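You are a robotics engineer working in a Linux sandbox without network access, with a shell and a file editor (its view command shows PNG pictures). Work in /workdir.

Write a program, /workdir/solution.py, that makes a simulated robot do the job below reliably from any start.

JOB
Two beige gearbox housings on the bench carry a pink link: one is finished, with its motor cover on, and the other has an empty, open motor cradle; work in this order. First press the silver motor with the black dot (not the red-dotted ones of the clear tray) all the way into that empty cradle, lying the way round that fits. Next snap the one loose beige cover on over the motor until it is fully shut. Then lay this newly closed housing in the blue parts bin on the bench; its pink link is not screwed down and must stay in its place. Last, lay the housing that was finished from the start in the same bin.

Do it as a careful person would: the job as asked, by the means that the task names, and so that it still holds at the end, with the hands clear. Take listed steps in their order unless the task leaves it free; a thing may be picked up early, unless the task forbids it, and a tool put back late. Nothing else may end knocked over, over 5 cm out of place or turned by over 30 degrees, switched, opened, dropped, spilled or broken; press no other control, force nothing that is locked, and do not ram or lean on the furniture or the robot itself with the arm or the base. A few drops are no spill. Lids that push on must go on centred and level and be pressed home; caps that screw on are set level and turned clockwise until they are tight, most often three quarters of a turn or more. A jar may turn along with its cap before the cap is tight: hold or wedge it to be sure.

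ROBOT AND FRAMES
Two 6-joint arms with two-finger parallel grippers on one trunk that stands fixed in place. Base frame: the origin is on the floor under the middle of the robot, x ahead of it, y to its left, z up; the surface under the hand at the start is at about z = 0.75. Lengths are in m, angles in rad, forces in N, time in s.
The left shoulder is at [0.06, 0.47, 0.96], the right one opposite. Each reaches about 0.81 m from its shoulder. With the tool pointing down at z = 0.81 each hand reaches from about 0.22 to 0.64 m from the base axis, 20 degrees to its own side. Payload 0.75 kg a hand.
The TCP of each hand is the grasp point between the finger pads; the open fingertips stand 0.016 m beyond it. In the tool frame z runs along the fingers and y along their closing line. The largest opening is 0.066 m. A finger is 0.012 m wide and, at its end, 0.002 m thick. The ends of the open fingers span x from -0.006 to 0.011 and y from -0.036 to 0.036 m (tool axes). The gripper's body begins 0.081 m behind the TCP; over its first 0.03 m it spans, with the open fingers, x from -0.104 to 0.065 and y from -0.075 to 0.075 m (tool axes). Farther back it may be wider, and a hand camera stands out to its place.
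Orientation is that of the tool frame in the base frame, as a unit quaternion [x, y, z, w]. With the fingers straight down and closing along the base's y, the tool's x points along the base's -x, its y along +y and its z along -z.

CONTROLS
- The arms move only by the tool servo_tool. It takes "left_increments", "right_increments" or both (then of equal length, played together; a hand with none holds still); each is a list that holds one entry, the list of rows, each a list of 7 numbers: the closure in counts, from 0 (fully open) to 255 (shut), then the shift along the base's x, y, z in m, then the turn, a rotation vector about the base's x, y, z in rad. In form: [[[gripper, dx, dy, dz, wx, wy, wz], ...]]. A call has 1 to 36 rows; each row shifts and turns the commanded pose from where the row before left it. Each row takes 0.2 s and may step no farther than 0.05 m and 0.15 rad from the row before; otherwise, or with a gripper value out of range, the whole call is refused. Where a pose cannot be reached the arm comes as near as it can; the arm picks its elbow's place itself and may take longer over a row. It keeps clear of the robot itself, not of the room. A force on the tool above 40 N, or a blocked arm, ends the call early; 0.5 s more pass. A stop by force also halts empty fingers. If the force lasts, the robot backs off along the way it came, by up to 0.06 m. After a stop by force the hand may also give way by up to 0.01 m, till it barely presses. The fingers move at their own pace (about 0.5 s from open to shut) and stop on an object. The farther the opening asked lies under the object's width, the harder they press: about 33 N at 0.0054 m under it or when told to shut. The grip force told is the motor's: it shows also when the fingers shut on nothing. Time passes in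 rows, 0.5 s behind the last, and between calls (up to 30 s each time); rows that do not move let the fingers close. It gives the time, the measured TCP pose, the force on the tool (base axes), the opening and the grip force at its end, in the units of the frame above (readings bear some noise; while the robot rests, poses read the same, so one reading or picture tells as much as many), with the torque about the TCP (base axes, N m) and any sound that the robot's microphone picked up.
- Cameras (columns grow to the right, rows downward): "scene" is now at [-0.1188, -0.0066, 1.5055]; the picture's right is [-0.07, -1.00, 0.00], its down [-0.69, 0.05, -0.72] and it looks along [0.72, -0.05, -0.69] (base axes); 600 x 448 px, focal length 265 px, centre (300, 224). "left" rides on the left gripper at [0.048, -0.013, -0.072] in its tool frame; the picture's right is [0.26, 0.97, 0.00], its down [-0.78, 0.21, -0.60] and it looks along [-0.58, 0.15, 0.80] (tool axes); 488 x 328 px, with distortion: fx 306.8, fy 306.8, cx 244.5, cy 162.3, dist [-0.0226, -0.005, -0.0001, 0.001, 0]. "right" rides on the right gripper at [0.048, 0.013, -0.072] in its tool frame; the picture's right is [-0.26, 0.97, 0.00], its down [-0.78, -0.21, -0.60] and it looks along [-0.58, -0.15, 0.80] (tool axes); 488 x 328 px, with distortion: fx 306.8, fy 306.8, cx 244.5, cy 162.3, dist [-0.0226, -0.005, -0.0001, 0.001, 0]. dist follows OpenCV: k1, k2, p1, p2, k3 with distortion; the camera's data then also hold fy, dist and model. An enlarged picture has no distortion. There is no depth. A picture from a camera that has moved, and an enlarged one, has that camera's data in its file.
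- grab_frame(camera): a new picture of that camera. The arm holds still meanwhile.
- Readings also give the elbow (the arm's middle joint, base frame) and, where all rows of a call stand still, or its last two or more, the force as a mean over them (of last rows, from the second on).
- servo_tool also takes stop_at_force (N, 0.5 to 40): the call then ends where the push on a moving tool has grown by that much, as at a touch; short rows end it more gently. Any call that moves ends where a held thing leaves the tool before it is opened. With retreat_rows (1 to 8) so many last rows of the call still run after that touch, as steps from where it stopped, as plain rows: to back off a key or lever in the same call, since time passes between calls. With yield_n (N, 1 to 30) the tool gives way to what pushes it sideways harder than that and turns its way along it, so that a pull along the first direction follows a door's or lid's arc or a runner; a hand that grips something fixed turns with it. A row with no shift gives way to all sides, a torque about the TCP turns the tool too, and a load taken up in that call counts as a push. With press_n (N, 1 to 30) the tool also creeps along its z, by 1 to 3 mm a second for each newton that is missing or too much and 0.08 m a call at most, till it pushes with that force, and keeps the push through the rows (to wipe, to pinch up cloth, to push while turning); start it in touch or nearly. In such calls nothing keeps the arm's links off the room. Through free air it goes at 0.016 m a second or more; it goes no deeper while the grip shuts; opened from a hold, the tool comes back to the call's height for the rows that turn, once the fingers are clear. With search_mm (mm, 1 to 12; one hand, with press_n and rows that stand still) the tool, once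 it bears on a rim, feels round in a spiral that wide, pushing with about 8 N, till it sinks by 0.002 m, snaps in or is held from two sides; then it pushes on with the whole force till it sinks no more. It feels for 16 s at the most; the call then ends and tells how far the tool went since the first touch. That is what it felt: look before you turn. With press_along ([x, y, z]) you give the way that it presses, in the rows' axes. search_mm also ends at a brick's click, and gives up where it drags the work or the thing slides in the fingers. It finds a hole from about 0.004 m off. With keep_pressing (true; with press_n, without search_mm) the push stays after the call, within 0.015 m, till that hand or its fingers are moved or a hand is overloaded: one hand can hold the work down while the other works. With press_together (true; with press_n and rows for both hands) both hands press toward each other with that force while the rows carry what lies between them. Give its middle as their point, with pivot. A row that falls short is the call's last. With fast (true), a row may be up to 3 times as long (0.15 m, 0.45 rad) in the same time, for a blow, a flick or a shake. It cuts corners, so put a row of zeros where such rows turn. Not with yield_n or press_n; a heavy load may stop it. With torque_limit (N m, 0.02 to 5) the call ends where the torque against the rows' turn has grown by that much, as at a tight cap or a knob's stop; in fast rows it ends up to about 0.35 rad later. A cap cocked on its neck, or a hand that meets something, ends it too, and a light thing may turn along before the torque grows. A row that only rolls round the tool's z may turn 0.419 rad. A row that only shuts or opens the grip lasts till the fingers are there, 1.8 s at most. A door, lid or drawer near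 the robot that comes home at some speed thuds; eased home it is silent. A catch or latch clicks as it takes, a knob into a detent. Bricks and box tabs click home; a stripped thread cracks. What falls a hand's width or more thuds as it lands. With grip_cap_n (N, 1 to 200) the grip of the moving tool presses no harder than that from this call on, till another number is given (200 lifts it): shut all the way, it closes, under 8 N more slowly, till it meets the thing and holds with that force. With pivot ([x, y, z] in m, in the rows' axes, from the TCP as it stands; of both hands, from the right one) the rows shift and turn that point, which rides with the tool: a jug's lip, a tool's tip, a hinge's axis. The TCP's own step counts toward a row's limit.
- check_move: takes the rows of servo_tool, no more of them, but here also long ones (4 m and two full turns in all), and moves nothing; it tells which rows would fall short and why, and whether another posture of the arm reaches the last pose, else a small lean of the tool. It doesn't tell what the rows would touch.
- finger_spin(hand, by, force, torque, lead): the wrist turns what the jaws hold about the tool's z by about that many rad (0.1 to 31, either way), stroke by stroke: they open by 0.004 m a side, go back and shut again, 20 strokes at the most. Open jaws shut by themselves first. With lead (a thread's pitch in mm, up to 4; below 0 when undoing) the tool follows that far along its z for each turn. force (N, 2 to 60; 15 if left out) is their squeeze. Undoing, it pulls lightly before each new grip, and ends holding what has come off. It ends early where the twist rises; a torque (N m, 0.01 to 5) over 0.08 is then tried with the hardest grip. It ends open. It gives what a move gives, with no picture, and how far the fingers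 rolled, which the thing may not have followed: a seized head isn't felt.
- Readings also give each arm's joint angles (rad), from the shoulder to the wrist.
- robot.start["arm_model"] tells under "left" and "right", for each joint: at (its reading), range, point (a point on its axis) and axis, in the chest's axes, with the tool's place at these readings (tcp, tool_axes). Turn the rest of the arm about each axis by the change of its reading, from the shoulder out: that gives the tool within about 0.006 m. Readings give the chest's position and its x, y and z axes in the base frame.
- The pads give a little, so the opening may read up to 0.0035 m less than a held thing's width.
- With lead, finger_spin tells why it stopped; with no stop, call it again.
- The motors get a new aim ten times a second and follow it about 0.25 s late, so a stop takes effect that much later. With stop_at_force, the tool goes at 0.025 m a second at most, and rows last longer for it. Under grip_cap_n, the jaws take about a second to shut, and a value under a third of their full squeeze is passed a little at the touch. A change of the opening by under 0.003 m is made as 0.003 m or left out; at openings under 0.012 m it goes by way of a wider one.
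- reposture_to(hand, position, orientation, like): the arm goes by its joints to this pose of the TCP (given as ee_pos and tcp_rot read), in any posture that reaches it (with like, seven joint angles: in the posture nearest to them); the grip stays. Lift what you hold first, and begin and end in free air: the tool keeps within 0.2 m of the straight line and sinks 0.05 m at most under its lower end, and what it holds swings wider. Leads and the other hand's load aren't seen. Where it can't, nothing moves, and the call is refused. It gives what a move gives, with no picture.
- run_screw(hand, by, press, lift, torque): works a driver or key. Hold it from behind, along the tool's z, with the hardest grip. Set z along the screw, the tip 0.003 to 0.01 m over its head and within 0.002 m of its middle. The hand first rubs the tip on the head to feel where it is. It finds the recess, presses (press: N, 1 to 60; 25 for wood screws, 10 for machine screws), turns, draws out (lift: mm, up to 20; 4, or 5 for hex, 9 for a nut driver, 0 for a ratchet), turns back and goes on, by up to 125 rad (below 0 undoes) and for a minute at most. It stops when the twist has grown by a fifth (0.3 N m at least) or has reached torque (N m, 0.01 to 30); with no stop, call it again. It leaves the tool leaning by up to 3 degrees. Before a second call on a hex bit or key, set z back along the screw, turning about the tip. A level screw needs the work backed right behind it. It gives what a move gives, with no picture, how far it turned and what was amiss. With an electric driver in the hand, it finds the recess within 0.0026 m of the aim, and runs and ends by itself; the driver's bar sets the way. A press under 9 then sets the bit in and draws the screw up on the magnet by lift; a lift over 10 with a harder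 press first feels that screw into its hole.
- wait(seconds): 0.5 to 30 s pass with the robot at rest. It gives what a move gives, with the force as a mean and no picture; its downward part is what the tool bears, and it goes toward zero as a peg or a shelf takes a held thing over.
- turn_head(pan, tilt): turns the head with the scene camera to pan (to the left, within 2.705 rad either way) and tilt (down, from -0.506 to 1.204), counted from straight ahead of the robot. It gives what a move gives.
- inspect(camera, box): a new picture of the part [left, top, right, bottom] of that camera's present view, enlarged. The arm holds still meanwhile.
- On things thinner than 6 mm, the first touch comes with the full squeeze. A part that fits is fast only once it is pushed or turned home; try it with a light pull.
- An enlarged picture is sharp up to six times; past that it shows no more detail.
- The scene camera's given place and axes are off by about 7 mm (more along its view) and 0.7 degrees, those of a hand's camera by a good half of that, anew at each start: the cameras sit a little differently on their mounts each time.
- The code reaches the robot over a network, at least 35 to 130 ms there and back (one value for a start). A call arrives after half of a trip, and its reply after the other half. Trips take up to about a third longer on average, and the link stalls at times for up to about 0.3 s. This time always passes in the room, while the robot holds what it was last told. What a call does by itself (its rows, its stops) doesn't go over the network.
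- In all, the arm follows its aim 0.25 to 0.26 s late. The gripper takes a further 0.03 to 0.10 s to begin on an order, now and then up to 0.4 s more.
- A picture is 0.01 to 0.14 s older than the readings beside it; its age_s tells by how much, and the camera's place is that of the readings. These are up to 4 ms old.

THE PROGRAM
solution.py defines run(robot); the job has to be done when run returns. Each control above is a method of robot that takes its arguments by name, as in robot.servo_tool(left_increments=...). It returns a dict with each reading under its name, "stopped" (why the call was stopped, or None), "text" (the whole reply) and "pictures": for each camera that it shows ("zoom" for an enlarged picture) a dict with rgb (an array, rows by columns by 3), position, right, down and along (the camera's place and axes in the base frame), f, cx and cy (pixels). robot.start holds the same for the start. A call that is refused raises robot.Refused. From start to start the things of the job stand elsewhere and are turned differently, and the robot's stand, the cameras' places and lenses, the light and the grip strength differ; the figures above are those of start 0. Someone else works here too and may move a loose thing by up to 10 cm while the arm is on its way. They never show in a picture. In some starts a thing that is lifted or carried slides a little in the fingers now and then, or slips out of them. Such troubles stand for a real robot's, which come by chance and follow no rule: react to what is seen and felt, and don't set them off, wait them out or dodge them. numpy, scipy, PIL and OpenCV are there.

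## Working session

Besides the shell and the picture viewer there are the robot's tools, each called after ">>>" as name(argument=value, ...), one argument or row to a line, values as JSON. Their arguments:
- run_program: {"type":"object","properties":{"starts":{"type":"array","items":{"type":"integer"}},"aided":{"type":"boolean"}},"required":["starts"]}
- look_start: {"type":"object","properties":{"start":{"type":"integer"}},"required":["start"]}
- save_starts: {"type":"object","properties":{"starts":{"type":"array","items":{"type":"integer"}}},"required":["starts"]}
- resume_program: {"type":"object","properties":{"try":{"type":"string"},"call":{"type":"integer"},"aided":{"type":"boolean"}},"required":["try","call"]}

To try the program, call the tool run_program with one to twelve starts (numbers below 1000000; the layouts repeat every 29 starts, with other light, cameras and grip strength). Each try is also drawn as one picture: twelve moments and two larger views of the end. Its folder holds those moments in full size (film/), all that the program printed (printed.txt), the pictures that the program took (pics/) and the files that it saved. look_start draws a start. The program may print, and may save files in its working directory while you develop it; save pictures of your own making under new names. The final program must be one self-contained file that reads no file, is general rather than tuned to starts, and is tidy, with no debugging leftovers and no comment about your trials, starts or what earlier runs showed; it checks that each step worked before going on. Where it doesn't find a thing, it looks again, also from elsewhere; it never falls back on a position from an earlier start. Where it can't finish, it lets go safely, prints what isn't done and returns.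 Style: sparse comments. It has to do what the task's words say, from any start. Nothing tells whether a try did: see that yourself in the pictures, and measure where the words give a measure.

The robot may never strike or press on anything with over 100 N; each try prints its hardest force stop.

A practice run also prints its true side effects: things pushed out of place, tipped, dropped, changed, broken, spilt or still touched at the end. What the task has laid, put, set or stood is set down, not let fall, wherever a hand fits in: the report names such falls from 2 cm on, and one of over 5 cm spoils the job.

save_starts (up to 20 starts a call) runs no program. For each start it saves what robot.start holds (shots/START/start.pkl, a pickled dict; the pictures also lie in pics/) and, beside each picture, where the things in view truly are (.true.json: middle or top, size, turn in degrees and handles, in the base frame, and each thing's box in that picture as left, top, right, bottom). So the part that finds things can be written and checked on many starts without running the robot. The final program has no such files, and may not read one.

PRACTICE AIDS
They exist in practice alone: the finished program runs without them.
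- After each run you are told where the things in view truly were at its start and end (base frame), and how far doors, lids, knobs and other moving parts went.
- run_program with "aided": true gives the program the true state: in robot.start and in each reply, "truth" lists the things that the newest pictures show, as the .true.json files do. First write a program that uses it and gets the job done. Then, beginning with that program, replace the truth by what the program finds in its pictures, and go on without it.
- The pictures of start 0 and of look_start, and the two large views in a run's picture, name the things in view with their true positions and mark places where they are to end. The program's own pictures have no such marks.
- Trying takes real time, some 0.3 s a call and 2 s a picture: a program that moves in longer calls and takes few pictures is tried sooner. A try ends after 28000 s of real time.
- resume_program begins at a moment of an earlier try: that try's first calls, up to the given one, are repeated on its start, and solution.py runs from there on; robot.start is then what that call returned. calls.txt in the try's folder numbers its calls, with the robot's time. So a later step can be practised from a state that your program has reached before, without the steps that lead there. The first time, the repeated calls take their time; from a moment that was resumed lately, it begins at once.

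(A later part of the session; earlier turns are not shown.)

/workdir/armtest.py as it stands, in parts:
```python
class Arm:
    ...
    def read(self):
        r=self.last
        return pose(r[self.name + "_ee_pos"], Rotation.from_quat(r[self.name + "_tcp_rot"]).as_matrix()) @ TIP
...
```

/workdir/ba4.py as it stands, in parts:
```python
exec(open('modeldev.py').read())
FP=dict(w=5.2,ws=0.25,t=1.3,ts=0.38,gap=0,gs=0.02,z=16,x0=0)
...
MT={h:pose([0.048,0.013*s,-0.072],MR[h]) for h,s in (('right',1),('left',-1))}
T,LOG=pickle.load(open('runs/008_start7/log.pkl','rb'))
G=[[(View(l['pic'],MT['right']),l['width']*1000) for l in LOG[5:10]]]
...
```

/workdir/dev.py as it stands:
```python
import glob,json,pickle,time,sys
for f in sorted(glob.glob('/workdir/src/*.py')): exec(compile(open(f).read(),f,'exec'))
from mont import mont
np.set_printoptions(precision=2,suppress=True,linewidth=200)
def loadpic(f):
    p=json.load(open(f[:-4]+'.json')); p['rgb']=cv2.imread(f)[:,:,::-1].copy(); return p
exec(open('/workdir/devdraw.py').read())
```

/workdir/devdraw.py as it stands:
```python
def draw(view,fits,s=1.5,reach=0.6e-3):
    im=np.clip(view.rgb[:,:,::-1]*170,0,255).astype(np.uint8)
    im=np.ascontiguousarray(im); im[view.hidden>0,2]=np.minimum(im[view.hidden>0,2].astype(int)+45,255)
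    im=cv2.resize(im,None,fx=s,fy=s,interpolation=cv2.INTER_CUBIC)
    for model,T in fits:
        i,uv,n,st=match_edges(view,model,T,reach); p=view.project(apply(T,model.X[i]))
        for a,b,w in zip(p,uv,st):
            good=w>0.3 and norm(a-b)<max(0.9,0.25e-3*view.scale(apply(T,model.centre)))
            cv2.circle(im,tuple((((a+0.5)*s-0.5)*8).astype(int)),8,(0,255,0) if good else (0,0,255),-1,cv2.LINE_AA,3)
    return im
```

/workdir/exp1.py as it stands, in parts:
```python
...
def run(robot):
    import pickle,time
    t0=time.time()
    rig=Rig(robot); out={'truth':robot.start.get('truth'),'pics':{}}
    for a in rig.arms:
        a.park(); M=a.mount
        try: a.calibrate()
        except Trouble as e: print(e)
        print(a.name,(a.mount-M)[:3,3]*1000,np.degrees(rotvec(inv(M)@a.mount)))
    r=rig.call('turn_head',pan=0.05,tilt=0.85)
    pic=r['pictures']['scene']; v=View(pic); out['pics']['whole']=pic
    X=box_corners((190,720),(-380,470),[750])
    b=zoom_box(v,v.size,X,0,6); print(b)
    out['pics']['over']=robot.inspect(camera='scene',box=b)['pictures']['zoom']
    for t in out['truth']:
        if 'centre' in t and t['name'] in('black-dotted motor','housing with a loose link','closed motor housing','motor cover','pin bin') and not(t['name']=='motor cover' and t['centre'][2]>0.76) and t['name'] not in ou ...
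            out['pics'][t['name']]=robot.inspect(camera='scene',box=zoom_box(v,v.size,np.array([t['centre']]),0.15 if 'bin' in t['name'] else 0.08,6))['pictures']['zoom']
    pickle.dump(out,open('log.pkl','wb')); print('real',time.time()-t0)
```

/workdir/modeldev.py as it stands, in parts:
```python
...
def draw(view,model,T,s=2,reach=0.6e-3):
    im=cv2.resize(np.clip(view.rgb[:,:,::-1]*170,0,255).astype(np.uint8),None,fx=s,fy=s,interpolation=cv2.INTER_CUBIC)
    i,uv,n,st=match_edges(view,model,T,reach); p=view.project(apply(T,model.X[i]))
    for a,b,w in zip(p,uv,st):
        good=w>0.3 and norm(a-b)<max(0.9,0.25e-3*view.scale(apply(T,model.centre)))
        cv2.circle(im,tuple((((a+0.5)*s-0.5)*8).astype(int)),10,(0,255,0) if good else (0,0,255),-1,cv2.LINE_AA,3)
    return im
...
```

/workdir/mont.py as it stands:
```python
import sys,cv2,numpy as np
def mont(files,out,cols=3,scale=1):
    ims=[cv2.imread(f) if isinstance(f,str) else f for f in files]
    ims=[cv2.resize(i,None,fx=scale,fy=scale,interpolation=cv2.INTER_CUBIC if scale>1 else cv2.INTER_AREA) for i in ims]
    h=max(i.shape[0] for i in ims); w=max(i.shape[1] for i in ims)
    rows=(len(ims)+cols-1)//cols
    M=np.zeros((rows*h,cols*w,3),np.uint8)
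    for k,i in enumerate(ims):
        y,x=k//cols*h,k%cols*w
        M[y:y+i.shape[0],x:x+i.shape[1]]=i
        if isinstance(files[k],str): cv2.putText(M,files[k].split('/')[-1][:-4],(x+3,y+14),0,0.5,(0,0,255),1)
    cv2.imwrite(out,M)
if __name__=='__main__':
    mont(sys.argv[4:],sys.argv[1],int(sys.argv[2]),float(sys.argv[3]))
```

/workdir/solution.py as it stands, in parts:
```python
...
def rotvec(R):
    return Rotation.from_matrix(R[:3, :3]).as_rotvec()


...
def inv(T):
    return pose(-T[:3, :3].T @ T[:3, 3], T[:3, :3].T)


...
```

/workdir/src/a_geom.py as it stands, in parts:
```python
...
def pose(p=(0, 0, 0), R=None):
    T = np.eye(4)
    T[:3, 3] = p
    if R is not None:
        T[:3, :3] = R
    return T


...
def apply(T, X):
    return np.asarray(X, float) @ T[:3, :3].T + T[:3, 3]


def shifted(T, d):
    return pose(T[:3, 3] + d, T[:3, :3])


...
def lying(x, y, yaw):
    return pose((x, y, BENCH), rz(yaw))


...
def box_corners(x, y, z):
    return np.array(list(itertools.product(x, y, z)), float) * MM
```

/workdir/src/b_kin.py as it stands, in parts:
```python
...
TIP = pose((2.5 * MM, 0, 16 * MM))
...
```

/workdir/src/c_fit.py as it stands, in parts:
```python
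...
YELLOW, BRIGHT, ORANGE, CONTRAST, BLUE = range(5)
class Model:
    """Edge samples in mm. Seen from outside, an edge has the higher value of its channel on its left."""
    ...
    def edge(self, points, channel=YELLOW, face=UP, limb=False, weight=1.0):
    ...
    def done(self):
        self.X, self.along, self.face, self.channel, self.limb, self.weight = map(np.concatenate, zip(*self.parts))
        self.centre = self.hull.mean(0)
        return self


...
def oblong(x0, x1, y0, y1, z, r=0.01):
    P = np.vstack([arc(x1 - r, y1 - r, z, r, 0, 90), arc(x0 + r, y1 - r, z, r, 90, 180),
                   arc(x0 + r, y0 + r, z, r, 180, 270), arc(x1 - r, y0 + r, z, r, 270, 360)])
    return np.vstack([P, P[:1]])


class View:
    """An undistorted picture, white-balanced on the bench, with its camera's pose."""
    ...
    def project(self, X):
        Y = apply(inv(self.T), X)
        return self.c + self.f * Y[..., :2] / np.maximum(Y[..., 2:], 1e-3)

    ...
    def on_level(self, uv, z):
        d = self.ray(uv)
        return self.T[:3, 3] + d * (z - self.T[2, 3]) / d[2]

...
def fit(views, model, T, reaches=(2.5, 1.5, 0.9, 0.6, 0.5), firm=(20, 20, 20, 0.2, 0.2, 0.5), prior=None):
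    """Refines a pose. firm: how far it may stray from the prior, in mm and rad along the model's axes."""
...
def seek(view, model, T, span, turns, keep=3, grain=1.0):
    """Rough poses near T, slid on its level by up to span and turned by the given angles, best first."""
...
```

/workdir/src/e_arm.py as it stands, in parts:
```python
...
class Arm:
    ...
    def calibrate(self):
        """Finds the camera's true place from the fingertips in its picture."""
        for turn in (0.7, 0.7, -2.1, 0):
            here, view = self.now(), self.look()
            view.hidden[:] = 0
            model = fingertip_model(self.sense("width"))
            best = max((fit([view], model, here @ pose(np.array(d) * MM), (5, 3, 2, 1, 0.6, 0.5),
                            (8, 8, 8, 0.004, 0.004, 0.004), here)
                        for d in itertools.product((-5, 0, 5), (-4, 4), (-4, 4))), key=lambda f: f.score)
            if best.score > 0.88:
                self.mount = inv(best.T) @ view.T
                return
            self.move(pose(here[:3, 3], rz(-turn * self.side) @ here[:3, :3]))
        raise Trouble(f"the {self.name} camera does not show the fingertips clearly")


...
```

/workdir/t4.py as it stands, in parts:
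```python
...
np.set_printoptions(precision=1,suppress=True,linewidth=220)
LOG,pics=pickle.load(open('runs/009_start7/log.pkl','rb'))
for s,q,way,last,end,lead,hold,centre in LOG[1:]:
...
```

```bash
cd /workdir; python3 - <<'E'
import re
s=open('src/e_arm.py').read()
s=s.replace("""(5, 3, 2, 1, 0.6, 0.5),
                            (8, 8, 8, 0.004, 0.004, 0.004), here)
                        for d in itertools.product((-5, 0, 5), (-4, 4), (-4, 4))), key=lambda f: f.score)
            if best.score > 0.88:""","""(7, 5, 3, 2, 1, 0.6, 0.5),
                            (10, 10, 10, 0.006, 0.006, 0.006), here)
                        for d in itertools.product((-8, 0, 8), (-5, 5), (-8, 0, 8))), key=lambda f: f.score)
            if best.score > 0.8:""")
open('src/e_arm.py','w').write(s)
s=open('exp1.py').read()
s=s.replace("pic=r['pictures']['scene']","pic=robot.grab_frame(camera='scene')['pictures']['scene']").replace("        print(a.name,(a.mount-M)[:3,3]*1000,np.degrees(rotvec(inv(M)@a.mount)))\n","").replace("        try: a.calibrate()\n        except Trouble as e: print(e)\n","")
open('exp1.py','w').write(s)
E
cat src/*.py exp1.py > solution.py
```

```text
(no output)
```

>>> run_program(
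  starts=[6,10,25,4],
  aided=true,
)

```text
start 6: the program ran to its end; ended at 10 s after 10 calls; force stops 0; side effects: none; picture: runs/011_start6/film.png
truly, at the start (base frame, m): black-dotted motor middle [0.231, -0.066, 0.757], turned -134.0 degrees; motor cradle of the housing with a loose link top [0.279, -0.215, 0.752], turned -19.0 degrees; housing with a loose link middle [0.282, -0.254, 0.761], turned -19.0 degrees; pin bin top [0.542, 0.018, 0.754], turned 178.0 degrees; closed motor housing middle [0.342, 0.238, 0.761], turned 96.0 degrees; motor cover middle [0.37, 0.05, 0.756], turned 90.0 degrees; motor cover middle [0.301, 0.231, 0.767], turned 96.0 degrees; washer-head screw middle [0.326, 0.239, 0.766], turned 96.0 degrees; toy motor middle [0.307, 0.218, 0.759], turned 96.0 degrees; crank link middle [0.324, 0.249, 0.767], turned 96.0 degrees; pin bin middle [0.542, 0.018, 0.787], turned 178.0 degrees; bare housing middle [0.511, 0.196, 0.761], turned 81.0 degrees; reject dish middle [0.49, -0.215, 0.762], turned 90.0 degrees; marker pen middle [0.56, -0.22, 0.759], turned 102.0 degrees; parts scale middle [0.545, -0.42, 0.759], turned 90.0 degrees; screw tray middle [0.565, 0.325, 0.758], turned 93.0 degrees
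truly, at the end (base frame, m): black-dotted motor middle [0.231, -0.066, 0.757], turned -134.0 degrees; motor cradle of the housing with a loose link top [0.279, -0.215, 0.752], turned -19.0 degrees; housing with a loose link middle [0.282, -0.254, 0.761], turned -19.0 degrees; pin bin top [0.542, 0.018, 0.754], turned 178.0 degrees; closed motor housing middle [0.342, 0.238, 0.761], turned 96.0 degrees; crank link middle [0.324, 0.249, 0.767], turned 96.0 degrees; bare housing middle [0.509, 0.448, 0.761], turned 94.0 degrees; bare housing middle [0.514, 0.515, 0.761], turned 87.0 degrees; washer-head screw middle [0.326, 0.239, 0.766], turned 96.0 degrees; motor cover middle [0.301, 0.231, 0.767], turned 96.0 degrees; parts scale middle [0.545, -0.42, 0.759], turned 90.0 degrees; toy motor middle [0.307, 0.218, 0.759], turned 96.0 degrees; screw tray middle [0.565, 0.325, 0.758], turned 93.0 degrees; rubber stamp middle [0.6, -0.57, 0.789], turned -180.0 degrees; reject dish middle [0.49, -0.215, 0.762], turned 90.0 degrees; ink pad middle [0.526, -0.675, 0.758], turned 90.0 degrees
[128, 134, 458, 380]
real 15.92887568473816

start 10: the program ran to its end; ended at 10 s after 10 calls; force stops 0; side effects: none; picture: runs/011_start10/film.png
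truly, at the start (base frame, m): black-dotted motor middle [0.284, -0.031, 0.757], turned -57.0 degrees; motor cradle of the housing with a loose link top [0.237, -0.163, 0.752], turned 174.0 degrees; housing with a loose link middle [0.225, -0.126, 0.761], turned 174.0 degrees; pin bin top [0.52, -0.01, 0.754], turned 90.0 degrees; closed motor housing middle [0.31, 0.316, 0.761], turned -145.0 degrees; motor cover middle [0.336, 0.283, 0.767], turned -145.0 degrees; toy motor middle [0.344, 0.295, 0.759], turned -145.0 degrees; motor cover middle [0.37, 0.1, 0.756], turned 90.0 degrees; bare housing middle [0.511, 0.246, 0.761], turned 81.0 degrees; reject dish middle [0.49, -0.165, 0.762], turned 90.0 degrees; pin bin middle [0.52, -0.01, 0.787], turned 90.0 degrees; marker pen middle [0.56, -0.17, 0.759], turned 102.0 degrees; screw tray middle [0.565, 0.375, 0.758], turned 93.0 degrees; steel pin middle [0.59, 0.395, 0.755], turned 100.0 degrees; bare housing middle [0.509, 0.498, 0.761], turned 94.0 degrees; parts scale middle [0.545, -0.37, 0.759], turned 90.0 degrees
truly, at the end (base frame, m): black-dotted motor middle [0.284, -0.031, 0.757], turned -57.0 degrees; motor cradle of the housing with a loose link top [0.237, -0.163, 0.752], turned 174.0 degrees; housing with a loose link middle [0.225, -0.126, 0.761], turned 174.0 degrees; pin bin top [0.52, -0.01, 0.754], turned 90.0 degrees; closed motor housing middle [0.31, 0.316, 0.761], turned -145.0 degrees; motor cover middle [0.336, 0.283, 0.767], turned -145.0 degrees; toy motor middle [0.344, 0.295, 0.759], turned -145.0 degrees; bare housing middle [0.509, 0.498, 0.761], turned 94.0 degrees; bare housing middle [0.514, 0.565, 0.761], turned 87.0 degrees; parts scale middle [0.545, -0.37, 0.759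], turned 90.0 degrees; screw tray middle [0.565, 0.375, 0.758], turned 93.0 degrees; ink pad middle [0.525, -0.625, 0.758], turned 90.0 degrees; rubber stamp middle [0.6, -0.52, 0.789], turned -180.0 degrees; steel pin middle [0.59, 0.395, 0.755], turned 100.0 degrees; bare housing middle [0.511, 0.246, 0.761], turned 81.0 degrees; reject dish middle [0.49, -0.165, 0.762], turned 90.0 degrees
[164, 153, 425, 347]
real 16.207599401474

start 25: the program ran to its end; ended at 10 s after 10 calls; force stops 0; side effects: none; picture: runs/011_start25/film.png
truly, at the start (base frame, m): black-dotted motor middle [0.456, -0.067, 0.757], turned -118.0 degrees; motor cradle of the housing with a loose link top [0.299, -0.116, 0.752], turned 58.0 degrees; housing with a loose link middle [0.337, -0.122, 0.761], turned 58.0 degrees; pin bin top [0.62, -0.11, 0.754], turned 90.0 degrees; closed motor housing middle [0.398, 0.065, 0.761], turned -11.0 degrees; motor cover middle [0.403, 0.107, 0.767], turned -11.0 degrees; washer-head screw middle [0.404, 0.08, 0.766], turned -11.0 degrees; toy motor middle [0.39, 0.104, 0.759], turned -11.0 degrees; crank link middle [0.414, 0.079, 0.767], turned -11.0 degrees; motor cover middle [0.47, 0.0, 0.756], turned 90.0 degrees; bare housing middle [0.611, 0.146, 0.761], turned 81.0 degrees; pin bin middle [0.62, -0.11, 0.787], turned 90.0 degrees; reject dish middle [0.59, -0.265, 0.762], turned 90.0 degrees; steel pin middle [0.635, 0.32, 0.755], turned 95.0 degrees; screw tray middle [0.665, 0.275, 0.758], turned 93.0 degrees
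truly, at the end (base frame, m): black-dotted motor middle [0.456, -0.067, 0.757], turned -118.0 degrees; motor cradle of the housing with a loose link top [0.299, -0.116, 0.752], turned 58.0 degrees; housing with a loose link middle [0.337, -0.122, 0.761], turned 58.0 degrees; pin bin top [0.62, -0.11, 0.754], turned 90.0 degrees; closed motor housing middle [0.398, 0.065, 0.761], turned -11.0 degrees; bare housing middle [0.614, 0.465, 0.761], turned 87.0 degrees; bare housing middle [0.609, 0.397, 0.761], turned 94.0 degrees; parts scale middle [0.645, -0.47, 0.759], turned 90.0 degrees; reject dish middle [0.59, -0.265, 0.762], turned 90.0 degrees; motor cover middle [0.403, 0.107, 0.767], turned -11.0 degrees; steel pin middle [0.635, 0.32, 0.755], turned 95.0 degrees; toy motor middle [0.39, 0.104, 0.759], turned -11.0 degrees; screwdriver power supply middle [0.63, 0.69, 0.78], turned 90.0 degrees; washer-head screw middle [0.404, 0.08, 0.766], turned -11.0 degrees; crank link middle [0.414, 0.079, 0.767], turned -11.0 degrees; marker pen middle [0.66, -0.27, 0.759], turned 102.0 degrees
[161, 151, 427, 350]
real 16.512949228286743

start 4: the program ran to its end; ended at 11 s after 10 calls; force stops 0; side effects: none; picture: runs/011_start4/film.png
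truly, at the start (base frame, m): black-dotted motor middle [0.357, 0.087, 0.757], turned 142.0 degrees; motor cradle of the housing with a loose link top [0.336, -0.123, 0.752], turned 116.0 degrees; housing with a loose link middle [0.362, -0.093, 0.761], turned 116.0 degrees; pin bin top [0.575, 0.035, 0.754], turned 11.0 degrees; closed motor housing middle [0.391, 0.292, 0.761], turned 76.0 degrees; crank link middle [0.341, -0.088, 0.767], turned 116.0 degrees; motor cover middle [0.42, 0.1, 0.756], turned 90.0 degrees; motor cover middle [0.35, 0.299, 0.767], turned 76.0 degrees; toy motor middle [0.352, 0.285, 0.759], turned 76.0 degrees; washer-head screw middle [0.376, 0.299, 0.766], turned 76.0 degrees; crank link middle [0.378, 0.309, 0.767], turned 76.0 degrees; reject dish middle [0.54, -0.165, 0.762], turned 90.0 degrees; pin bin middle [0.575, 0.035, 0.787], turned 11.0 degrees; marker pen middle [0.61, -0.17, 0.759], turned 102.0 degrees; bare housing middle [0.561, 0.246, 0.761], turned 81.0 degrees
truly, at the end (base frame, m): black-dotted motor middle [0.357, 0.087, 0.757], turned 142.0 degrees; motor cradle of the housing with a loose link top [0.336, -0.123, 0.752], turned 116.0 degrees; housing with a loose link middle [0.362, -0.093, 0.761], turned 116.0 degrees; pin bin top [0.575, 0.035, 0.754], turned 11.0 degrees; closed motor housing middle [0.391, 0.292, 0.761], turned 76.0 degrees; motor cover middle [0.35, 0.299, 0.767], turned 76.0 degrees; crank link middle [0.378, 0.309, 0.767], turned 76.0 degrees; washer-head screw middle [0.376, 0.299, 0.766], turned 76.0 degrees; toy motor middle [0.352, 0.285, 0.759], turned 76.0 degrees; bare housing middle [0.559, 0.498, 0.761], turned 94.0 degrees; bare housing middle [0.564, 0.565, 0.761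], turned 87.0 degrees; parts scale middle [0.595, -0.37, 0.759], turned 90.0 degrees; screw tray middle [0.615, 0.375, 0.758], turned 93.0 degrees; ink pad middle [0.575, -0.625, 0.758], turned 90.0 degrees; bare housing middle [0.561, 0.246, 0.761], turned 81.0 degrees; rubber stamp middle [0.65, -0.52, 0.789], turned -180.0 degrees
[165, 153, 424, 347]
real 17.287550926208496
```

```bash
cd /workdir; python3 - <<'E'
exec(open('dev.py').read())
ims=[]
for s in (6,10,25,4):
    o=pickle.load(open(f'runs/011_start{s}/log.pkl','rb'))
    ims+=[o['pics'][k]['rgb'][:,:,::-1].copy() for k in ('over','black-dotted motor','pin bin')]
mont(ims[:9],'v/a.png',3)
E
```

```text
(no output)
```

View /workdir/v/a.png

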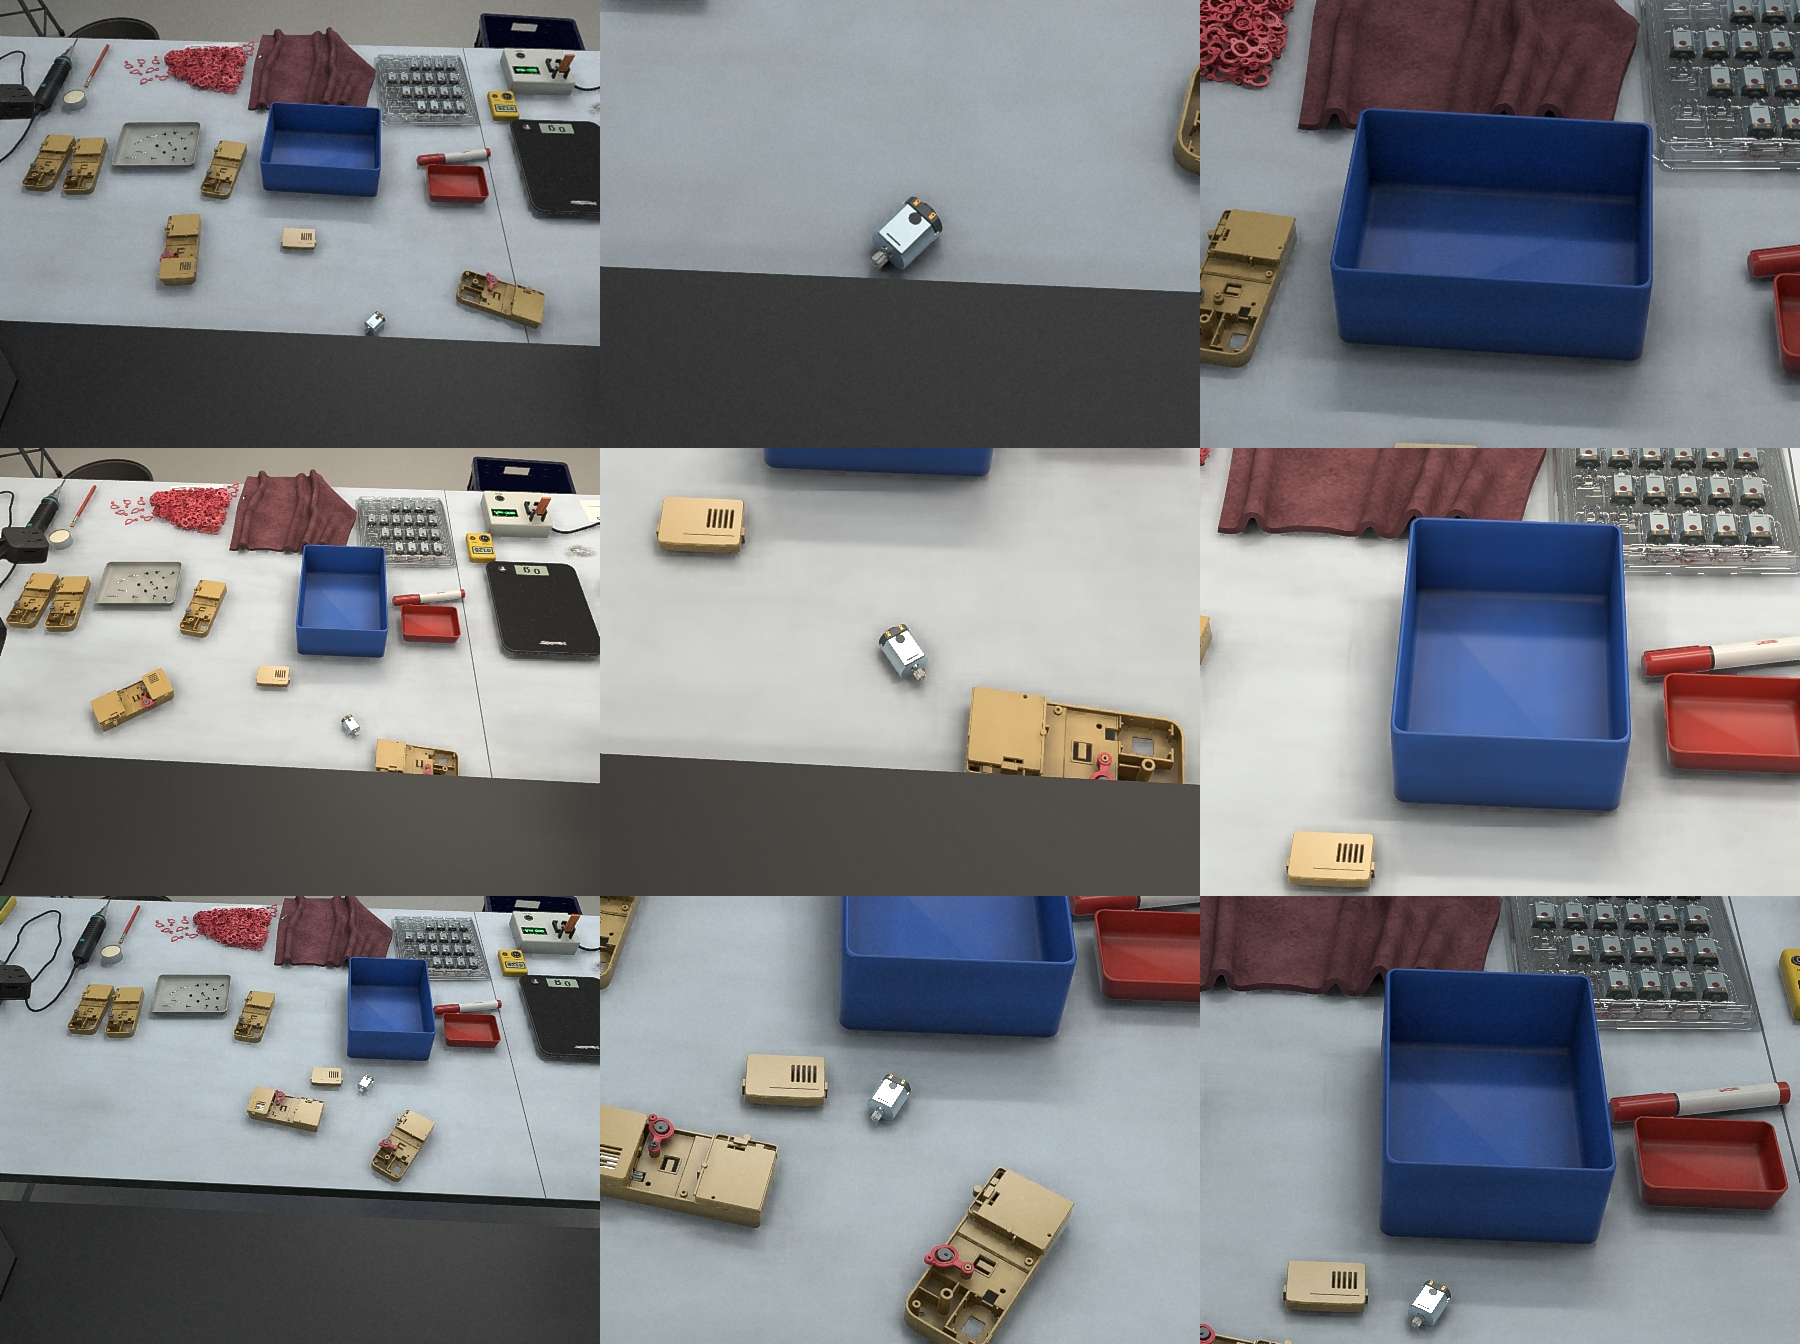

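```bash
cd /workdir; cat > t6.py <<'E'
exec(open('modeldev.py').read()); exec(open('src/b_kin.py').read()); exec(open('src/d_models.py').read())
np.set_printoptions(precision=2,suppress=True,linewidth=200)
BP=dict(x=75,y=100,h=75,w=3,r=8,bx=75,by=100,br=8)
def binm(P,k=0):
    P=type('P',(),P); m=Model(3.0,box_corners((-75,75),(-100,100),(0,75)))
    m.edge(oblong(-P.x,P.x,-P.y,P.y,P.h,P.r),CONTRAST)
    m.edge(oblong(P.w-P.x,P.x-P.w,P.w-P.y,P.y-P.w,P.h,P.r-2.5),CONTRAST)
    m.edge(oblong(-P.bx,P.bx,-P.by,P.by,0,P.br),BLUE,outward)
    return m.done()
G=[];Ts=[]
for s in (6,10,25,4):
    o=pickle.load(open(f'runs/011_start{s}/log.pkl','rb')); t=[t for t in o['truth'] if t['name']=='pin bin' and 'centre' in t][0]
    v=View(o['pics']['pin bin']); T0=lying(*t['centre'][:2],np.radians(t['yaw'])); m=binm(BP)
    f=fit([v],m,seek(v,m,T0,0.03,[0],1,2)[0],(6,4,2.5,1.5,1),(30,30,10,.015,.015,.2)); G.append([v]);Ts.append(f.T); print(f.score,(f.T-T0)[:3,3]*1000)
ims=[draw(G[k][0],binm(BP),Ts[k],1.5,1.5e-3) for k in (1,3)]
T,LOG=pickle.load(open('runs/008_start7/log.pkl','rb'))
def wire(im,v,T,X,s,col):
    cv2.polylines(im,[(cv2.convexHull((v.project(apply(T,X))*s).astype(np.int32)))],True,col,1,cv2.LINE_AA)
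for i,tips in ((0,((136,166),(143,291))),(3,((138,218),))):
    l=LOG[i]; v=View(l['pic']); T=pose(l['p'],l['R'])@TIP
    c=apply(T,[0,0,0]); T=shifted(T,v.on_level(np.mean(tips,0),c[2])-c)
    im=cv2.resize((255*(l['pic']['rgb'][:,:,::-1]/255)**0.6).astype(np.uint8),None,fx=1.5,fy=1.5)
    for s in (-1,1):
        y=33*s
        wire(im,v,T,np.vstack([box_corners((-5,5),(y,y+2.3*s),[0]),box_corners((-21,21),(y,y+22.5*s),[-63])]),1.5,(0,255,0))
        wire(im,v,T,box_corners((-27,27),(y,y+22.5*s),(-63,-95)),1.5,(0,255,0))
    for b,col in ((((-40,20),(-75,75),(-95,-125)),(0,0,255)),(((37,60),(2,24),(-80,-104)),(0,255,255)),(((-108,-40),(-30,30),(-110,-160)),(255,255,0))):
        wire(im,v,T,box_corners(*b),1.5,col)
    ims.append(im)
mont(ims,'v/a.png',2)
LOG,pics=pickle.load(open('runs/009_start7/log.pkl','rb'))
for p,cols in ((pics[0],(250,)),(pics[1],(300,)),(pics[2],(250,)),(pics[3],(300,)),(pics[5],(300,))):
    v=View(p)
    for c in cols:
        g=cv2.GaussianBlur(p['rgb'].astype(np.float32).mean(2),(0,0),1.2)[:,c-4:c+4].mean(1); d=np.abs(np.diff(np.log(g+5)))
        for r in np.flatnonzero((d[1:-1]>d[:-2])&(d[1:-1]>=d[2:])&(d[1:-1]>0.025))+1:
            if r>90 and g[min(r+4,len(g)-1)]<70: print(v.T[:3,3],r,int(g[r-3]),int(g[min(r+4,len(g)-1)]),[round(float(v.on_level((c,r+0.5),z)[0]),3) for z in (0.84,0.86,0.88,0.9)])
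E
python3 t6.py | head -40
```

```text
0.6161752738631688 [-3.82  2.69  1.87]
0.7760449669275625 [14.15 -4.72 -1.06]
0.7228694454457604 [16.93 10.88  4.11]
0.6726976728210082 [10.95 -6.77 -3.21]
[ 0.35 -0.12  1.04] 141 88 65 [0.225, 0.237, 0.249, 0.262]
[ 0.35 -0.12  1.04] 149 63 29 [0.218, 0.231, 0.244, 0.257]
[ 0.35 -0.12  1.04] 188 27 35 [0.178, 0.195, 0.212, 0.229]
[ 0.35 -0.12  1.04] 245 32 33 [0.102, 0.126, 0.151, 0.175]
[ 0.44 -0.12  0.93] 116 104 54 [0.387, 0.399, 0.41, 0.422]
[ 0.44 -0.12  0.93] 214 83 59 [0.339, 0.361, 0.383, 0.405]
[ 0.44 -0.12  0.93] 221 59 36 [0.335, 0.357, 0.38, 0.403]
[ 0.44 -0.12  0.93] 225 46 28 [0.332, 0.355, 0.379, 0.402]
[ 0.44 -0.12  0.93] 230 28 36 [0.329, 0.353, 0.377, 0.401]
[ 0.44 -0.12  0.93] 262 95 66 [0.304, 0.333, 0.363, 0.392]
[ 0.44 -0.12  0.93] 270 62 5 [0.297, 0.328, 0.359, 0.39]
[ 0.44 -0.12  0.93] 278 5 27 [0.29, 0.322, 0.355, 0.387]
[ 0.27 -0.12  1.09] 233 30 29 [-0.013, 0.009, 0.031, 0.053]
[-0.11 -0.    1.53] 289 78 53 [0.611, 0.59, 0.569, 0.547]
[-0.11 -0.    1.53] 301 48 49 [0.559, 0.54, 0.52, 0.501]
[-0.11 -0.    1.53] 305 41 69 [0.543, 0.524, 0.505, 0.486]
[-0.11 -0.    1.53] 341 120 57 [0.418, 0.402, 0.387, 0.371]
[-0.11 -0.    1.53] 354 58 61 [0.379, 0.365, 0.35, 0.336]
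[-0.11 -0.    1.53] 443 189 64 [0.181, 0.173, 0.164, 0.156]
[-0.15 -0.    1.47] 108 118 59 [0.418, 0.4, 0.382, 0.364]
[-0.15 -0.    1.47] 122 60 54 [0.373, 0.357, 0.34, 0.324]
[-0.15 -0.    1.47] 190 193 66 [0.181, 0.171, 0.16, 0.15]
[-0.15 -0.    1.47] 360 86 50 [-0.176, -0.175, -0.174, -0.173]
```

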